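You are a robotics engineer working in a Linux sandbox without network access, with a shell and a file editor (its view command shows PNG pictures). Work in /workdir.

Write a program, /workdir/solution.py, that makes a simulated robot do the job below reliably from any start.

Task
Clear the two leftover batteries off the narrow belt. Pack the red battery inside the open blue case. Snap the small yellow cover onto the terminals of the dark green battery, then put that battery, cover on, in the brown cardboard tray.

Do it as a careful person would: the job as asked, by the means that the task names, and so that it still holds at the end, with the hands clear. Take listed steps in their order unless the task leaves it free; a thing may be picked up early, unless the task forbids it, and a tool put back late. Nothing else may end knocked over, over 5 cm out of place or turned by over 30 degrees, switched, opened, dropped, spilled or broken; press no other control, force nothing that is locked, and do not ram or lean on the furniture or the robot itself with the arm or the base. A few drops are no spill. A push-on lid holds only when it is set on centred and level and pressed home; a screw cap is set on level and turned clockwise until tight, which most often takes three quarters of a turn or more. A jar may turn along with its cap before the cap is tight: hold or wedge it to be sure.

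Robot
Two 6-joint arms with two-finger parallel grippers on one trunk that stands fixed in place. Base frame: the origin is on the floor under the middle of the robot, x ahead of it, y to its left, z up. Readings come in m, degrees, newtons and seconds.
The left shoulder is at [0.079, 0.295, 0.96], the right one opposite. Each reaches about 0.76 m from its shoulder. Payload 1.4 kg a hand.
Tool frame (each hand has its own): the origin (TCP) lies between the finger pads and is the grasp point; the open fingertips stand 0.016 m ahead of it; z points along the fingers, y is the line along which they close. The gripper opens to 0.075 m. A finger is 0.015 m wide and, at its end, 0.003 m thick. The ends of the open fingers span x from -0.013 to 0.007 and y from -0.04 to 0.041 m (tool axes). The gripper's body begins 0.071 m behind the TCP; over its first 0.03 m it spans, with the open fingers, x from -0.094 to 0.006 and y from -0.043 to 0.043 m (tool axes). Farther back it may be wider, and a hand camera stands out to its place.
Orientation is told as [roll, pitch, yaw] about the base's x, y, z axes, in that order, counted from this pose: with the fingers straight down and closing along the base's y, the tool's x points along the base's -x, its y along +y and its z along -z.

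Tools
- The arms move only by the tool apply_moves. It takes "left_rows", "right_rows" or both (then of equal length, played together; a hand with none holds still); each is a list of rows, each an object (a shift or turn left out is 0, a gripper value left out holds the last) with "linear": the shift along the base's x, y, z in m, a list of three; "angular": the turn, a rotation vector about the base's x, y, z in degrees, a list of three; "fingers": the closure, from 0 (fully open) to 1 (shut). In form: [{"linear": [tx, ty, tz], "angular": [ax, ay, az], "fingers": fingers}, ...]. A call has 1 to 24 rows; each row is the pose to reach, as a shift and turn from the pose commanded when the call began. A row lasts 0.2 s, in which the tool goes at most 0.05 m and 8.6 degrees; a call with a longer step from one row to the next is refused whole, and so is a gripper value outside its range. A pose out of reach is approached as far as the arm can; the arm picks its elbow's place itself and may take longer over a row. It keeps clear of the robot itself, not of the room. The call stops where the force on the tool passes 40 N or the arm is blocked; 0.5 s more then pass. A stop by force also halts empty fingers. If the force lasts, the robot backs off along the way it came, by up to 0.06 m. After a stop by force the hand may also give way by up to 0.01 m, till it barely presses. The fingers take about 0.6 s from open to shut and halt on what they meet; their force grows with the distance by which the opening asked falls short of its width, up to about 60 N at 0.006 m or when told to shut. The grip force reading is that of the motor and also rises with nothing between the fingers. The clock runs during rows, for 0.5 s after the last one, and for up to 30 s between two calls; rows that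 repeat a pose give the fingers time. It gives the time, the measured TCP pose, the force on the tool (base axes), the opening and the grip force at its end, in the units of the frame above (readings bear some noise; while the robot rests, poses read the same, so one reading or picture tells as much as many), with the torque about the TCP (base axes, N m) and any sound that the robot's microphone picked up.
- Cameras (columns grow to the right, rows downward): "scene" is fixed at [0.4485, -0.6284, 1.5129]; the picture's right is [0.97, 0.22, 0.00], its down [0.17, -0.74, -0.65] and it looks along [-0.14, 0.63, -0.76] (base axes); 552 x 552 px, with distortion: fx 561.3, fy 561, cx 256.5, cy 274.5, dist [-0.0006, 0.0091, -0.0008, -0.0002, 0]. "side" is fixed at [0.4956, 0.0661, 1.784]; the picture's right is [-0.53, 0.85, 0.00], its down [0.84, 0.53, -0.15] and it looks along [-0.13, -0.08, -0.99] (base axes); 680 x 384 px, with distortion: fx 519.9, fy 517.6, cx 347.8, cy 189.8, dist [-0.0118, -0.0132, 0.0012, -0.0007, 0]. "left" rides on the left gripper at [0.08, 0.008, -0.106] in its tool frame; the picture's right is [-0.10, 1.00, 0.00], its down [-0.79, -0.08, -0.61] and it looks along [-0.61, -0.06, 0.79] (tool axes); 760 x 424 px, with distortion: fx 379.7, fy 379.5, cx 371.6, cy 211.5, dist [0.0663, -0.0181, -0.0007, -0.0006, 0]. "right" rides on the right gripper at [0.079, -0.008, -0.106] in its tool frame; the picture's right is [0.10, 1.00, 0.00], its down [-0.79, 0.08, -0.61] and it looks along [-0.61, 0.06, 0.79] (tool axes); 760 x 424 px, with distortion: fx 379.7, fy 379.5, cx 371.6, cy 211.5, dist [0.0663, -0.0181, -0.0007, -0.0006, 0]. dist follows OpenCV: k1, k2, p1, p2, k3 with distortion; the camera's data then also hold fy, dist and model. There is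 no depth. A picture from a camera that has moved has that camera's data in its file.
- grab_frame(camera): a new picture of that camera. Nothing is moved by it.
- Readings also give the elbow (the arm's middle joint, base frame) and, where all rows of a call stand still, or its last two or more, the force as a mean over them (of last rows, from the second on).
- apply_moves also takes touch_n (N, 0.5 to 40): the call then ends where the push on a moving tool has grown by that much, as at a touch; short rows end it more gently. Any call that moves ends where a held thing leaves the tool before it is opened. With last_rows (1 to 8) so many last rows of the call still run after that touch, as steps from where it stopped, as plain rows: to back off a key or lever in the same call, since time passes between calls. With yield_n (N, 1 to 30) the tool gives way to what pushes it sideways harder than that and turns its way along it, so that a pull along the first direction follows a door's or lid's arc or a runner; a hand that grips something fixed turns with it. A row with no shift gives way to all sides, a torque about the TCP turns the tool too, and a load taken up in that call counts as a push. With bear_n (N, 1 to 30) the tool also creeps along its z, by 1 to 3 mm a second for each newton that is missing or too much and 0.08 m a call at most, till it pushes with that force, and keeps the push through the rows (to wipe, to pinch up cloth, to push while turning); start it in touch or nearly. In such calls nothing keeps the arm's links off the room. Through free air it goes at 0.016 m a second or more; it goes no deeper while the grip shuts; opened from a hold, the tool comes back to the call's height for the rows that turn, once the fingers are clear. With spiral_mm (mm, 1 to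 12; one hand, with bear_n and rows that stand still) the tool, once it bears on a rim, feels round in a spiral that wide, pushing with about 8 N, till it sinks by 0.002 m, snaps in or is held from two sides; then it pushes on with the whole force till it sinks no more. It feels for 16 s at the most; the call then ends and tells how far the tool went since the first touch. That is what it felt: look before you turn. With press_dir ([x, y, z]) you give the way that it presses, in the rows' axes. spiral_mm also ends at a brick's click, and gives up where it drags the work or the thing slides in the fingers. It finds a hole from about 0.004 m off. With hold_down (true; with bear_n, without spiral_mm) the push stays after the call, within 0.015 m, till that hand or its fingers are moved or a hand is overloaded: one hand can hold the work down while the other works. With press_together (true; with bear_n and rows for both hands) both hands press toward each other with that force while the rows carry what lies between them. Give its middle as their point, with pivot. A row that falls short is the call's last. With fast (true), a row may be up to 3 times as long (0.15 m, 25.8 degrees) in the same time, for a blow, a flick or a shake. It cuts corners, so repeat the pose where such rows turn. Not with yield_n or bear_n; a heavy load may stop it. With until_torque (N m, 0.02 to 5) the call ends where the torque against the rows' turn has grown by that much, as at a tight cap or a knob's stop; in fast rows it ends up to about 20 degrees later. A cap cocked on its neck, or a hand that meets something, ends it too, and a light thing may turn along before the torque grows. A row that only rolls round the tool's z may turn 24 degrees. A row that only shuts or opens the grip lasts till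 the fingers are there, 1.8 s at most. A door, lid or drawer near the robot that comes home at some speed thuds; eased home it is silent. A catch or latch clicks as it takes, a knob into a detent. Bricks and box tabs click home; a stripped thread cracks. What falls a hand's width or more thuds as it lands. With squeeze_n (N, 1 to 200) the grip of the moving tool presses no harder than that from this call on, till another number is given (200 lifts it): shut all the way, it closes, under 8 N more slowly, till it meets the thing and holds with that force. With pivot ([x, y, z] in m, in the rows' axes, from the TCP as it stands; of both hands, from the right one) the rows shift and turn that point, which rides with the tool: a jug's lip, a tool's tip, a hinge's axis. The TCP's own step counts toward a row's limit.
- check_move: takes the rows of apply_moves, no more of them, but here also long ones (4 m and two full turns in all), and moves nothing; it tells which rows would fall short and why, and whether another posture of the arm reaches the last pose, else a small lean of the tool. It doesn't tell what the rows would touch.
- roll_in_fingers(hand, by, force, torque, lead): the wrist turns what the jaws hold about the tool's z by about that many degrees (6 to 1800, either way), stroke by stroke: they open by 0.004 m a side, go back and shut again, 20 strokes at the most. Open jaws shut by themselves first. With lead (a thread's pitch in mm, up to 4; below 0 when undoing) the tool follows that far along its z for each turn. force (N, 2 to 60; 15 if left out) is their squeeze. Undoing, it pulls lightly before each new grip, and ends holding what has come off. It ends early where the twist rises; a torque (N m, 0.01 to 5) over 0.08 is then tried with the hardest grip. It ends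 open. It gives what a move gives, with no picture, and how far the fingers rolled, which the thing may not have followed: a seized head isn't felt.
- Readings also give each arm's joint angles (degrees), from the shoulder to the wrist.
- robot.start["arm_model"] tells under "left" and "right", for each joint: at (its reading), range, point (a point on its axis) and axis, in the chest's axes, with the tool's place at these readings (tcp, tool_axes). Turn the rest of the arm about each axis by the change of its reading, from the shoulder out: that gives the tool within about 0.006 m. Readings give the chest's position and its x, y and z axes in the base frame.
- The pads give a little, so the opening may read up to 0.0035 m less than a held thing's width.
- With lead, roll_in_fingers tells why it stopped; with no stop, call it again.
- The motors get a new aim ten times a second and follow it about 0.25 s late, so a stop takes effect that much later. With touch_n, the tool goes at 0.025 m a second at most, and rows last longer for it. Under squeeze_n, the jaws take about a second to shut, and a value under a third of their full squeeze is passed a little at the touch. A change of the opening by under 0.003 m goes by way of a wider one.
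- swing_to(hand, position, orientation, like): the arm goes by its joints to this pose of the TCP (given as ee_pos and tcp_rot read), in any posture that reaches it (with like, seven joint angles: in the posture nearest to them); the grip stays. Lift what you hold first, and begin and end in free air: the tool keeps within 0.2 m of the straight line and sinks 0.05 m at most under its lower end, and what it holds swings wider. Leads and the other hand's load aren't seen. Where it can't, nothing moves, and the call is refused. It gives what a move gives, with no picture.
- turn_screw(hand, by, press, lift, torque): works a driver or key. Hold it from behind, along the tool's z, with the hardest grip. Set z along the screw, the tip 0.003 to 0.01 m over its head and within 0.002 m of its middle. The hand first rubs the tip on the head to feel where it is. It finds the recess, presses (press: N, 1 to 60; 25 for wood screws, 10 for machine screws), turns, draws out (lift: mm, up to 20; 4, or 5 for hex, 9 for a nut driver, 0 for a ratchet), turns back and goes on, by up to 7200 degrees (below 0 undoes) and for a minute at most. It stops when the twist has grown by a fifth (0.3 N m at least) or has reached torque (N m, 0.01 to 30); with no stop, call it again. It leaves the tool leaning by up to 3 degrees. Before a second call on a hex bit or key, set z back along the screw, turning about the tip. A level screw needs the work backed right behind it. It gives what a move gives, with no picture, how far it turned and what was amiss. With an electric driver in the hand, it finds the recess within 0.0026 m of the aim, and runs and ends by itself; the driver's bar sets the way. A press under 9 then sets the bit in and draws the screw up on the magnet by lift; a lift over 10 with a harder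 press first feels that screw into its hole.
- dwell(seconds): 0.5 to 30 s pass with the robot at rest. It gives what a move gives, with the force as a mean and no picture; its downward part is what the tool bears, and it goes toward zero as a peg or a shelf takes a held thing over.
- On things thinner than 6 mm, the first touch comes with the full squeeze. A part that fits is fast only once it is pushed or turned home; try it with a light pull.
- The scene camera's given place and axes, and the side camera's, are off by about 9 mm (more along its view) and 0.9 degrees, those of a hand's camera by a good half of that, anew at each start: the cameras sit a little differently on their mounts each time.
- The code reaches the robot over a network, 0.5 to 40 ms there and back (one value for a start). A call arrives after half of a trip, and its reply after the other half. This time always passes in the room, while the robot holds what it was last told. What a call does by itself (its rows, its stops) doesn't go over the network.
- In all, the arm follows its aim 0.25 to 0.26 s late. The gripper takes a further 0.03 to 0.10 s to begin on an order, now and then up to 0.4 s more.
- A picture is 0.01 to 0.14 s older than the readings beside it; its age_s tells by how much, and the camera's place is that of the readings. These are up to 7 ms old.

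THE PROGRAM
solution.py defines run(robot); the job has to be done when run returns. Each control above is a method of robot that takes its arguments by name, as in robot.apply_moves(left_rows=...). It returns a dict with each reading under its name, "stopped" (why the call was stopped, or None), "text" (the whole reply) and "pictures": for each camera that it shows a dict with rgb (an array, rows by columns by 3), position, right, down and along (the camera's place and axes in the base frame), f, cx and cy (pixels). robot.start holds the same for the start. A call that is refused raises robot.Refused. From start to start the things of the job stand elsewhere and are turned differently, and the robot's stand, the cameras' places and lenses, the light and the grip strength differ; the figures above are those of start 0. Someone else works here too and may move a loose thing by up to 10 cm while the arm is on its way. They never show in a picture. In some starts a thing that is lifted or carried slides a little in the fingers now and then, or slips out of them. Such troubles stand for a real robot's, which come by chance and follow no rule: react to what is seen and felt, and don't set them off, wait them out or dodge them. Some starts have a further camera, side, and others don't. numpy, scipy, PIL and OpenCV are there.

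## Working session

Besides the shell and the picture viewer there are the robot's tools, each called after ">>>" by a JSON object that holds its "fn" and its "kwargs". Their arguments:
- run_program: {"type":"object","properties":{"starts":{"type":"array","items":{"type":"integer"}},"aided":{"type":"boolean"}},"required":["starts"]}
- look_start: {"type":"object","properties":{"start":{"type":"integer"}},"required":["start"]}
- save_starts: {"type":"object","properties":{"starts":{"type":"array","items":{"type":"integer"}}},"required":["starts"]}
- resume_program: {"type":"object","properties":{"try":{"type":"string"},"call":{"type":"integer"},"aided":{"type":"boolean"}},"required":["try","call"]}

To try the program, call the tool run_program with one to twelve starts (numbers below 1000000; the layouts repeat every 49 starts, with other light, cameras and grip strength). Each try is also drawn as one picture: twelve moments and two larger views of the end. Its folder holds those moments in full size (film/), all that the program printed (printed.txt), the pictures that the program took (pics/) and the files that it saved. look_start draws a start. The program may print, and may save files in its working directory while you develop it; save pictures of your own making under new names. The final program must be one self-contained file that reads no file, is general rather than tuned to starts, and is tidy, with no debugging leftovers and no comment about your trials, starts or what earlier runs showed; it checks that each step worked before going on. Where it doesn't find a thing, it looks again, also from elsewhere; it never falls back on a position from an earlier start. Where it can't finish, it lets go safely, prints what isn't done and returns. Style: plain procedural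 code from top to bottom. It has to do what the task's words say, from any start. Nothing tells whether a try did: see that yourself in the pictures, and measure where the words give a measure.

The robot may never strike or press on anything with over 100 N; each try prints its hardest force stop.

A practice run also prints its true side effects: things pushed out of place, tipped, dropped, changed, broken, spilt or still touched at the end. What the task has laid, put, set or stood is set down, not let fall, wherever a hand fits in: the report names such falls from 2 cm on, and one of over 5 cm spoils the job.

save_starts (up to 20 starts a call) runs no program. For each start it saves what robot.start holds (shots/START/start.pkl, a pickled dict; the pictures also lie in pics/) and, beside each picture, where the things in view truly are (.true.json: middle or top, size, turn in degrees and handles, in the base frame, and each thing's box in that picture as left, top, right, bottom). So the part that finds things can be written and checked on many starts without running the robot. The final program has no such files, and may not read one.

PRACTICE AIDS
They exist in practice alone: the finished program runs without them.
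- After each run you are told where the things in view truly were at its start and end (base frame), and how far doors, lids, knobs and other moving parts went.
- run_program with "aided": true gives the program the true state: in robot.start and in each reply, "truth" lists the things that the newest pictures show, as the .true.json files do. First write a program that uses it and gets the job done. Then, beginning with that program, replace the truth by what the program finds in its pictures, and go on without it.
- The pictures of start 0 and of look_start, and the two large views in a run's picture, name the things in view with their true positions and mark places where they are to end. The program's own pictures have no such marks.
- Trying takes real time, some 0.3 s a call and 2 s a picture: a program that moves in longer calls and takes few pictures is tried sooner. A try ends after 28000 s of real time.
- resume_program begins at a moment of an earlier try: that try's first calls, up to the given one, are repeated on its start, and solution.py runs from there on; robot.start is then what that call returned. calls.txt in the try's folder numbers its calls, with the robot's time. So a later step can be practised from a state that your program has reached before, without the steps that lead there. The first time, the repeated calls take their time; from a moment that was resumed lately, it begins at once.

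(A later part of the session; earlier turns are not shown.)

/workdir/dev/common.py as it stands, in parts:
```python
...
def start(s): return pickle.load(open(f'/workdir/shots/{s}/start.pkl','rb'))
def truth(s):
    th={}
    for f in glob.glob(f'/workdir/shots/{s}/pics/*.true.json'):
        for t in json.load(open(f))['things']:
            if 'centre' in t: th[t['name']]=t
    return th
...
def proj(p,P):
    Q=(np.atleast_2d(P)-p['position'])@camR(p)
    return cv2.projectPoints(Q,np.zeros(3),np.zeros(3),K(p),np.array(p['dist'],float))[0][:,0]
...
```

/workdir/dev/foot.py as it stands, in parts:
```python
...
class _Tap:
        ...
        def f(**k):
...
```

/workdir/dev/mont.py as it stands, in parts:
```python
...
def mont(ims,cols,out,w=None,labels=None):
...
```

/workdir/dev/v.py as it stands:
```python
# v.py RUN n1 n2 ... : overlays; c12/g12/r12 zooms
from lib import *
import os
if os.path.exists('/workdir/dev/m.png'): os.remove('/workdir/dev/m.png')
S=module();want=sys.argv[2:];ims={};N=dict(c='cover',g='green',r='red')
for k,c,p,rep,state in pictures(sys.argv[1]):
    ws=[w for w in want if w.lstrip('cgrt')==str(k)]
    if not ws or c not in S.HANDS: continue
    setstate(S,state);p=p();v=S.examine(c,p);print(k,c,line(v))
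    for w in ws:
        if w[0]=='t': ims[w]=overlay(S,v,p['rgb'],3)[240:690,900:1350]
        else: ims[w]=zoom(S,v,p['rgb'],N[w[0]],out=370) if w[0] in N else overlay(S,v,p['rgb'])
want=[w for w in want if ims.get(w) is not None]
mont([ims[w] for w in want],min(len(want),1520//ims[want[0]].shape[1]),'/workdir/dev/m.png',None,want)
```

View /workdir/dev/m.png

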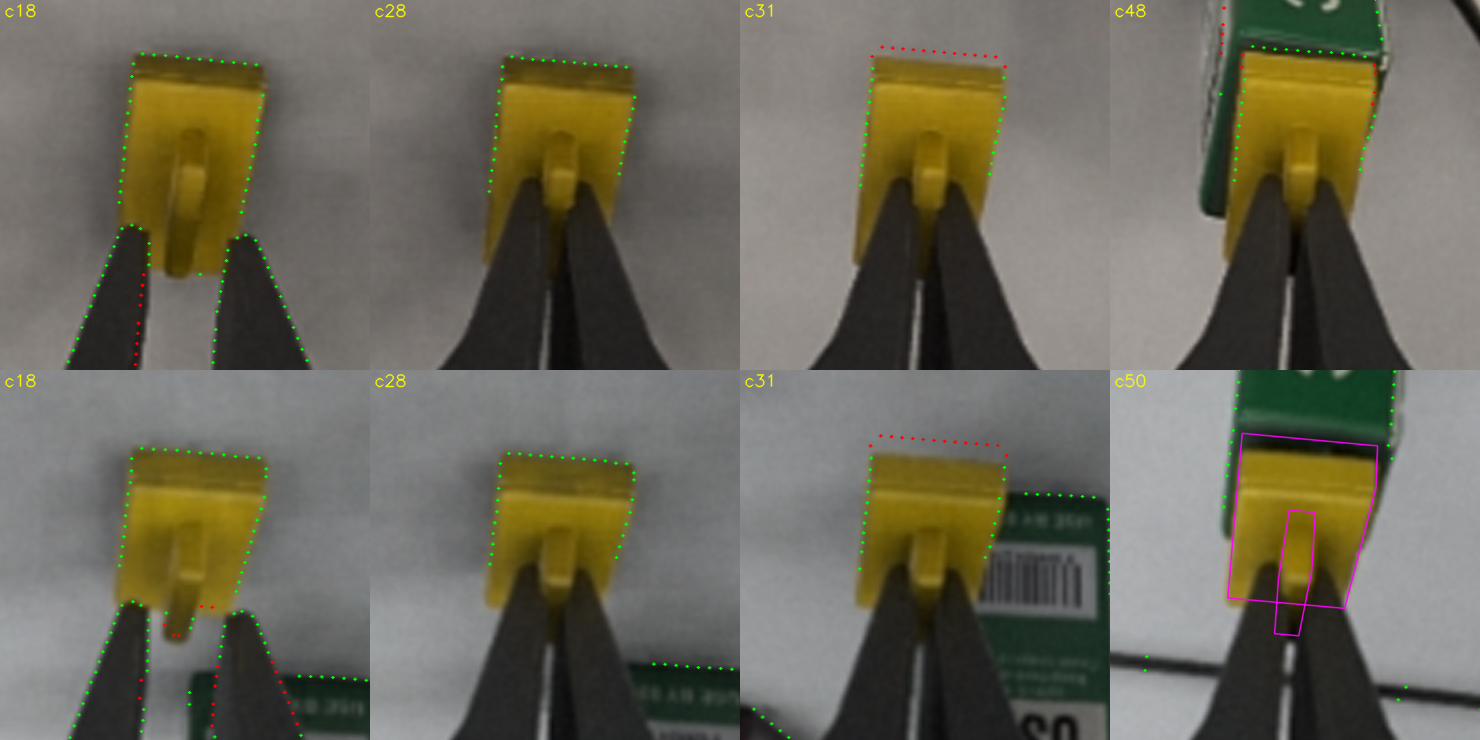

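```bash
cd /workdir/dev; export OMP_NUM_THREADS=1; grep '^   #' ../runs/010_start26/printed.txt | head -5; python3 v.py 26 g3 g5 g8 g33 g37 g40 g52 g60
```

```text
   #0 r [ 3.3 12.2  5.6] tra 86,95/55 s-1 NEW cas 82,94/100 s0 NEW gap 89,100/56 s2 NEW cov 100,79/100 s1 NEW gre 83,77/79 s3 NEW red 93,89/100 s0 NEW
   #0 l [4.4 4.8 6.7] LOOSE tra 100,97/46 s0 NEW cas 97,68/44 s1 gap 100,100/40 s0 cov 89,67/90 s3 red 100,83/100 s0
   #3 r [ 2.9 -3.  -3.8] LOOSE tra 95,99/46 s1 cas 84,95/51 s0 NEW gap 100,100/39 s0 cov 100,86/100 s3 gre 98,92/100 s2 NEW red 91,92/100 s0
   #5 r [ 2.  -2.4  0.5] LOOSE cas 92,95/100 s12 gap 83,100/56 s4 gre 87,91/92 s4 NEW red 89,94/100 s2
   #8 r [ 2.7 -3.5 -0.2] gap 100,100/35 s0 cov 100,96/100 s6 gre 86,91/53 s6 red 100,93/35 s1
3 right LOOSE fin 90,100/100 s0 tra 95,99/46 s1 cas 84,95/51 s0 NEW gap 100,100/39 s0 cov 100,86/100 s3 gre 98,92/100 s2 NEW red 91,92/100 s0
5 right LOOSE fin 49,100/100 s0 cas 92,95/100 s12 gap 83,100/56 s4 gre 87,91/92 s4 NEW red 89,94/100 s2
8 right fin 75,100/100 s1 gap 100,100/35 s0 cov 100,96/100 s6 gre 86,91/53 s6 red 100,93/35 s1
33 right cov 63,81/59 s0 cas 100,95/44 s4 gap 100,100/29 s1 gre 74,93/100 s2 red 92,90/100 s0
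37 right cov 82,87/59 s4 cas 100,87/23 s0 gap 95,100/27 s0 gre 88,92/74 s2 red 91,91/100 s0
40 right cov 85,90/59 s2 gap 100,100/26 s0 gre 73,95/62 s1 red 92,91/100 s0
52 right cov 58,90/58 s1 gap 95,100/26 s1 gre 84,91/51 s2 red 92,93/100 s0
60 right LOOSE cov 58,87/57 s1 gap 91,100/27 s0 red 91,93/100 s0
```

View /workdir/dev/m.png

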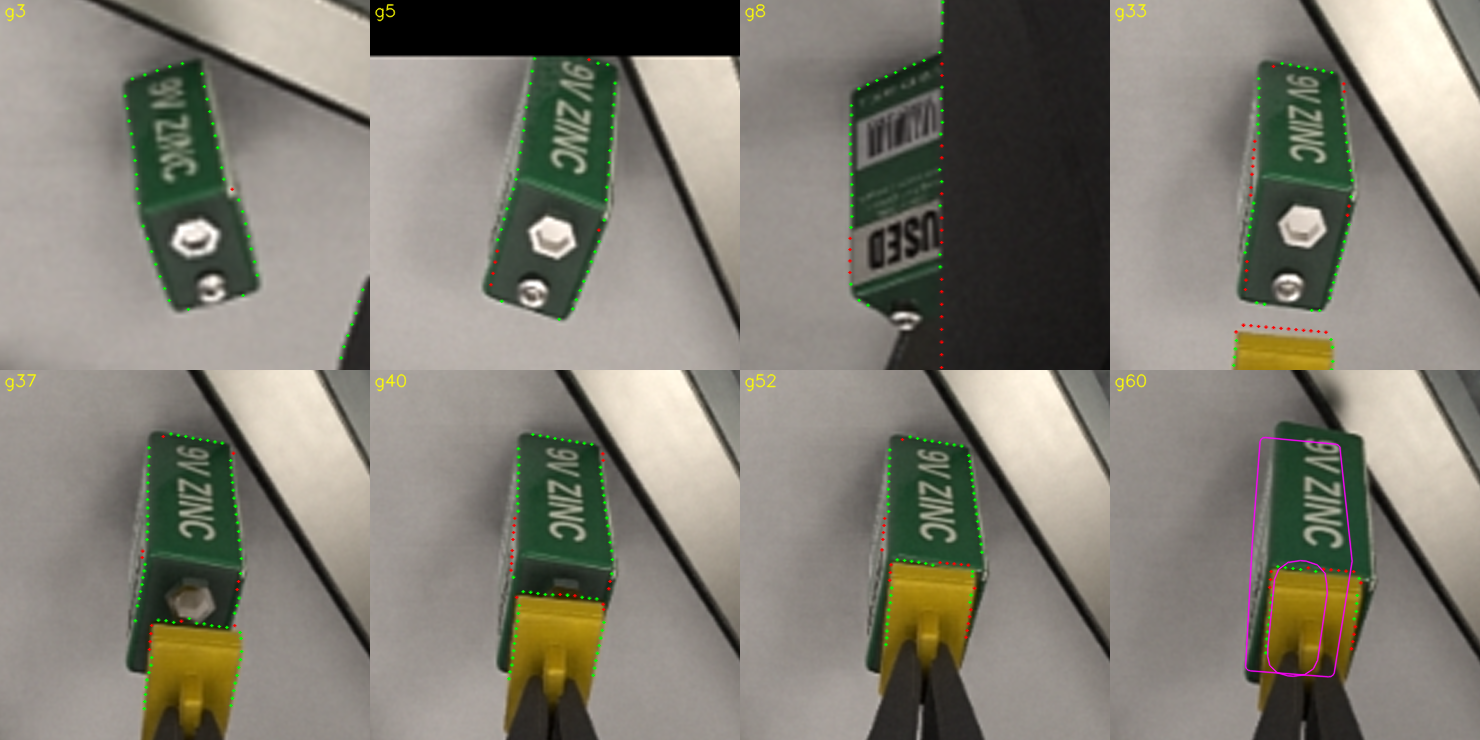

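```bash
cd /workdir/dev; export OMP_NUM_THREADS=1; cat common.py mont.py; python3 - <<'E'
from lib import *
rows=[]
for s in range(40):
    t=truth(s);f=lambda n:'%.2f %5.2f %4.0f'%(t[n]['centre'][0],t[n]['centre'][1],t[n]['yaw']) if n in t else '-'
    print(s,'|'.join(f(n) for n in('block battery','battery case','used battery','terminal cover','shipping tray')))
E
```

```text
import json,glob,pickle,numpy as np,cv2
from scipy.spatial.transform import Rotation as Rot
np.set_printoptions(precision=4,suppress=True,linewidth=170)
R0=np.diag([-1.,1,-1])
def toolR(rpy): return Rot.from_euler('xyz',rpy,degrees=True).as_matrix()@R0
def start(s): return pickle.load(open(f'/workdir/shots/{s}/start.pkl','rb'))
def truth(s):
    th={}
    for f in glob.glob(f'/workdir/shots/{s}/pics/*.true.json'):
        for t in json.load(open(f))['things']:
            if 'centre' in t: th[t['name']]=t
    return th
def camR(p): return np.array([p['right'],p['down'],p['along']]).T
def K(p): return np.array([[p['f'],0,p['cx']],[0,p.get('fy',p['f']),p['cy']],[0,0,1]])
def proj(p,P):
    Q=(np.atleast_2d(P)-p['position'])@camR(p)
    return cv2.projectPoints(Q,np.zeros(3),np.zeros(3),K(p),np.array(p['dist'],float))[0][:,0]
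def loadlog(d): return pickle.load(open(f'/workdir/runs/{d}/log.pkl','rb'))
def boxpts(c,size,yaw):
    a=np.radians(yaw);R=np.array([[np.cos(a),-np.sin(a),0],[np.sin(a),np.cos(a),0],[0,0,1]])
    return np.array([[x,y,z] for x in(-.5,.5) for y in(-.5,.5) for z in(-.5,.5)])*size@R.T+c
EDG=[(i,j) for i in range(8) for j in range(i) if bin(i^j).count('1')==1]
import sys,cv2,numpy as np
def mont(ims,cols,out,w=None,labels=None):
    if w: ims=[cv2.resize(i,(w,int(i.shape[0]*w/i.shape[1])),interpolation=cv2.INTER_AREA if w<i.shape[1] else cv2.INTER_CUBIC) for i in ims]
    H=max(i.shape[0] for i in ims);W=max(i.shape[1] for i in ims)
    rows=(len(ims)+cols-1)//cols
    M=np.zeros((rows*H,cols*W,3),np.uint8)
    for k,i in enumerate(ims):
        r,c=divmod(k,cols);M[r*H:r*H+i.shape[0],c*W:c*W+i.shape[1]]=i
        if labels: cv2.putText(M,str(labels[k]),(c*W+4,r*H+16),0,0.55,(0,255,255),1,cv2.LINE_AA)
    cv2.imwrite(out,M)
if __name__=='__main__':
    out,cols,w=sys.argv[1],int(sys.argv[2]),int(sys.argv[3])
    fs=sys.argv[4:]
    mont([cv2.imread(f) for f in fs],cols,out,w,['/'.join([f.split('/')[-3],f.split('/')[-1][:-4]]) for f in fs])
0 0.48  0.08   78|0.45  0.31   75|0.43  0.11  100|0.42 -0.05  -90|0.47 -0.25  -89
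1 0.46  0.11  -84|0.48  0.25  -80|0.46  0.03  -53|0.47 -0.10  -90|0.51 -0.22    0
2 0.46  0.25  139|0.49  0.35 -169|0.56  0.12 -164|0.47 -0.05  -90|0.51 -0.20  111
3 0.54  0.06  -82|0.59  0.18   66|0.61  0.01 -132|0.52 -0.10  -90|0.55 -0.37    5
4 0.46  0.11  128|0.48  0.25 -115|0.45  0.04  -58|0.42 -0.10  -90|0.45 -0.36  -89
5 0.52  0.17 -133|0.51  0.32   57|0.58  0.09  -91|0.47 -0.05  -90|0.50 -0.23 -105
6 0.54  0.05  -88|0.55  0.32  116|0.52  0.11  172|0.47 -0.10  -90|0.50 -0.31  114
7 0.53  0.01   35|-|0.58 -0.04   36|0.52 -0.15  -90|0.54 -0.29 -101
8 0.61  0.03 -177|0.56  0.27 -139|0.58  0.10  -29|0.52 -0.10  -90|0.58 -0.40  -96
9 0.54  0.16  -38|0.53  0.28  -37|0.45  0.12  103|0.47 -0.05  -90|0.51 -0.20   69
10 0.56  0.02   42|0.58  0.28   20|0.60 -0.15  -59|0.52 -0.15  -90|0.53 -0.43  -89
11 0.53  0.17   97|0.53  0.31 -115|0.58 -0.10   -4|0.52 -0.10  -90|0.54 -0.25   -2
12 0.46  0.01   85|0.50  0.30   42|0.52 -0.02  159|0.47 -0.10  -90|0.50 -0.26    0
13 0.55  0.09   80|0.53  0.29  141|0.59  0.03  169|0.52 -0.10  -90|0.56 -0.32  -59
14 0.49  0.05   25|0.50  0.26   34|0.45 -0.06    2|0.47 -0.10  -90|0.49 -0.34 -106
15 0.51  0.09 -153|0.56  0.35  -56|0.48  0.16   81|0.52 -0.05  -90|0.57 -0.31  169
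16 0.45 -0.01 -138|0.43  0.22 -130|0.52 -0.03 -134|0.42 -0.15  -90|0.45 -0.42  -84
17 0.61  0.08   87|0.56  0.29  -63|0.52  0.04 -138|0.52 -0.05  -90|0.56 -0.24  168
18 0.52  0.06  135|0.49  0.30  167|0.39  0.10  158|0.42 -0.05  -90|0.45 -0.33   62
19 0.53  0.11  -48|0.51  0.30  163|0.50  0.01  -58|0.47 -0.05  -90|0.50 -0.27    6
20 0.56  0.13   34|0.52  0.38 -162|0.56  0.03  -17|0.47 -0.05  -90|0.51 -0.31   -8
21 0.48  0.10  -75|0.46  0.33   -5|0.47 -0.09  -77|0.42 -0.10  -90|0.46 -0.37  114
22 0.42  0.19   69|0.44  0.36   27|0.45  0.06  -56|0.42 -0.05  -90|0.46 -0.23  -91
23 0.45  0.22  164|0.44  0.32 -161|0.40  0.05   44|0.42 -0.10  -90|0.46 -0.31  -86
24 0.46  0.07  -62|0.46  0.25  -68|0.51 -0.00  137|0.47 -0.10  -90|0.53 -0.33  -87
25 0.57  0.17  -56|0.55  0.35  171|0.50 -0.09  -80|0.52 -0.05  -90|0.54 -0.30  -80
26 0.53 -0.03  -12|0.50  0.21 -101|0.43 -0.03   46|0.47 -0.15  -90|0.53 -0.34   85
27 0.44  0.14   95|0.46  0.24   89|0.55 -0.12  143|0.47 -0.15  -90|0.51 -0.35 -159
28 0.59  0.12 -137|0.52  0.28  149|0.48 -0.02   65|0.52 -0.15  -90|-
29 0.54  0.23  150|0.53  0.34  143|0.54 -0.04  123|0.47 -0.05  -90|0.51 -0.33   64
30 0.51  0.16    8|-|0.53 -0.03  -78|0.52 -0.15  -90|0.57 -0.30  179
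31 0.52  0.01 -146|0.52  0.28 -134|0.44  0.11  174|0.47 -0.10  -90|0.50 -0.23    0
32 0.46  0.05 -149|0.50  0.36 -165|0.42  0.15  100|0.42 -0.05  -90|0.45 -0.22   99
33 0.48  0.03  129|0.49  0.28   -4|0.52 -0.06  -87|0.47 -0.15  -90|0.53 -0.40   86
34 0.43  0.11    4|0.49  0.38 -157|0.51 -0.04 -173|0.47 -0.05  -90|0.50 -0.34 -178
35 0.59  0.11 -120|0.55  0.24   67|0.53  0.02  -43|0.52 -0.10  -90|0.54 -0.27  -89
36 0.49  0.17  -77|0.53  0.27  114|0.61 -0.01  168|0.52 -0.10  -90|0.55 -0.24   93
37 0.56  0.14   72|-|0.56 -0.01  129|0.52 -0.10  -90|0.56 -0.23    3
38 0.43  0.06   68|0.49  0.28  -19|0.43  0.11  -35|0.42 -0.10  -90|0.45 -0.30 -162
39 0.44  0.16 -100|0.56  0.33  -98|0.55  0.03  -53|0.47 -0.10  -90|0.51 -0.27 -164
```

```bash
cd /workdir/dev; python3 mont.py m.png 3 500 ../shots/{34,8,3}/pics/*scene.png
```

```text
(no output)
```

View /workdir/dev/m.png

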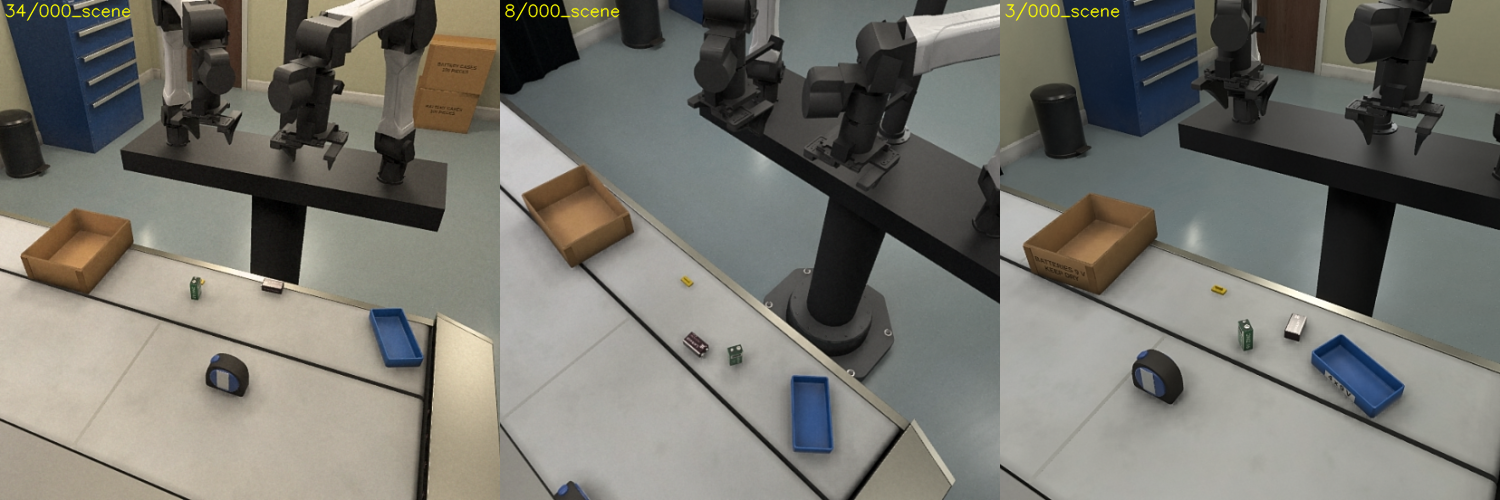

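```bash
cd /workdir/dev; export OMP_NUM_THREADS=1; cat > hood.py <<'E'
from lib import *
ims=[];lab=[]
for s,c in [(34,'scene'),(8,'scene'),(10,'scene'),(33,'scene'),(10,'left'),(33,'left')]:
    p=start(s)['pictures'][c];t=truth(s);cx,cy=t['terminal cover']['centre'][:2];im=np.ascontiguousarray(p['rgb'][:,:,::-1])
    for z,col in((.735,(0,0,255)),(.835,(0,255,0)),(.935,(255,0,0))):
        u=proj(p,np.array([[x,cy+.5,z] for x in np.linspace(cx-.09,cx+.3,10)]));cv2.polylines(im,[np.int32(np.clip(u,-3000,3000))],False,col,1,cv2.LINE_AA)
    ims.append(im[150:,150:] if c=='scene' else im[:,336:]);lab.append('%d %s'%(s,c))
mont(ims,3,'m.png',480,lab)
E
python3 hood.py
```

```text
(no output)
```

View /workdir/dev/m.png

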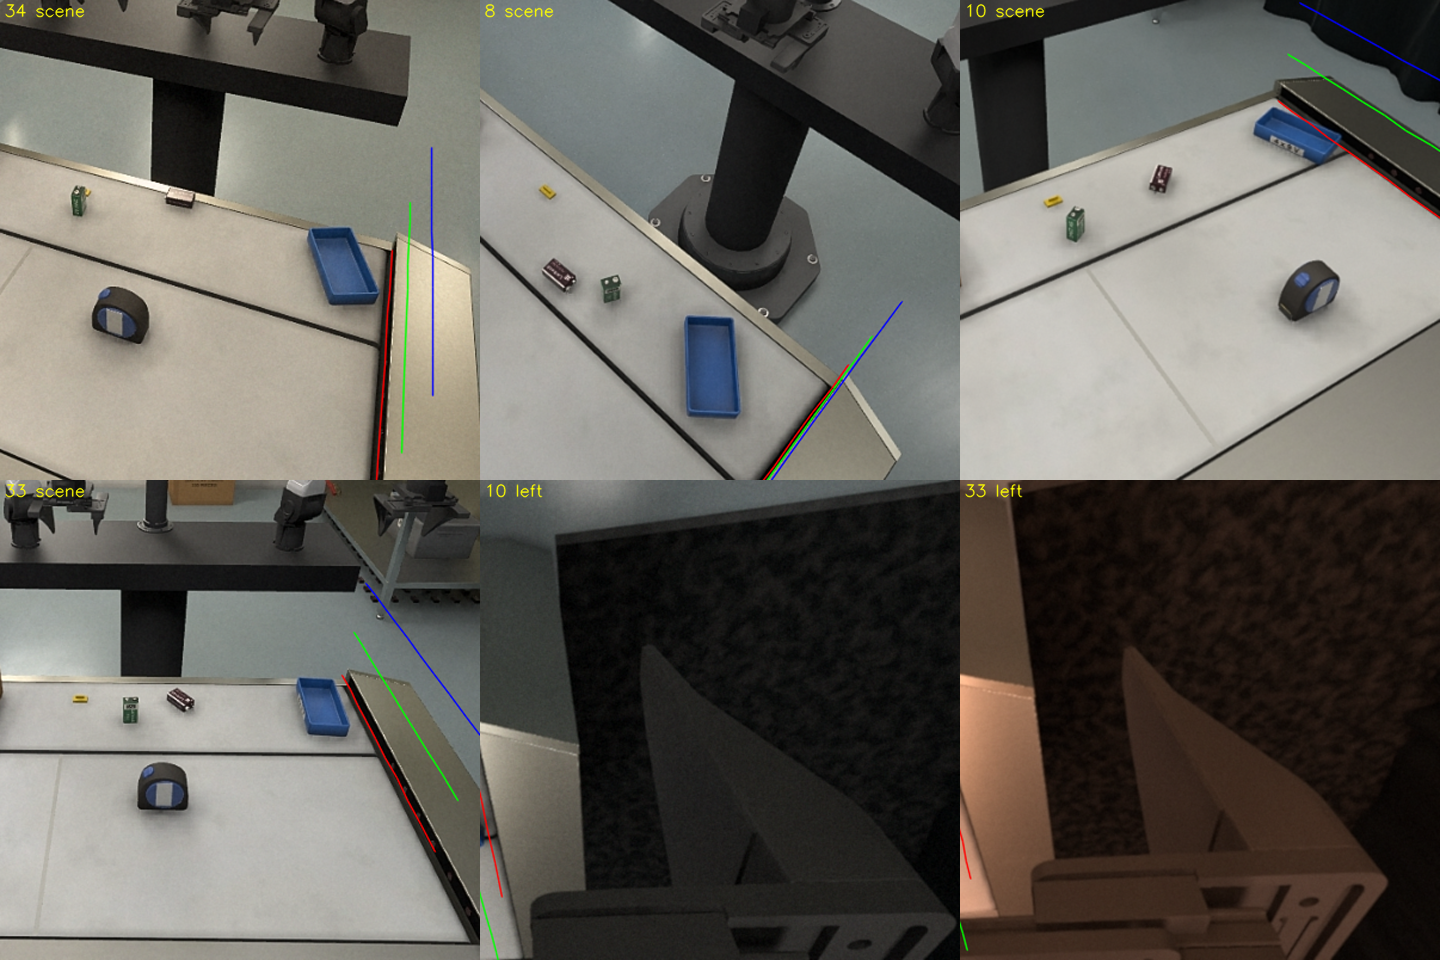

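```bash
cd /workdir; ls src runs; cp -r src src_backup1
```

```text
runs:
003_start0
004_start0
004_start1
004_start12
004_start17
005_start0
005_start22
006_start0
007_start26
008_start0
008_start14
008_start19
008_start26
009_start14
009_start26
010_start14
010_start26

src:
a_geom.py
b_belief.py
c_vision.py
d_plan.py
e_move.py
```

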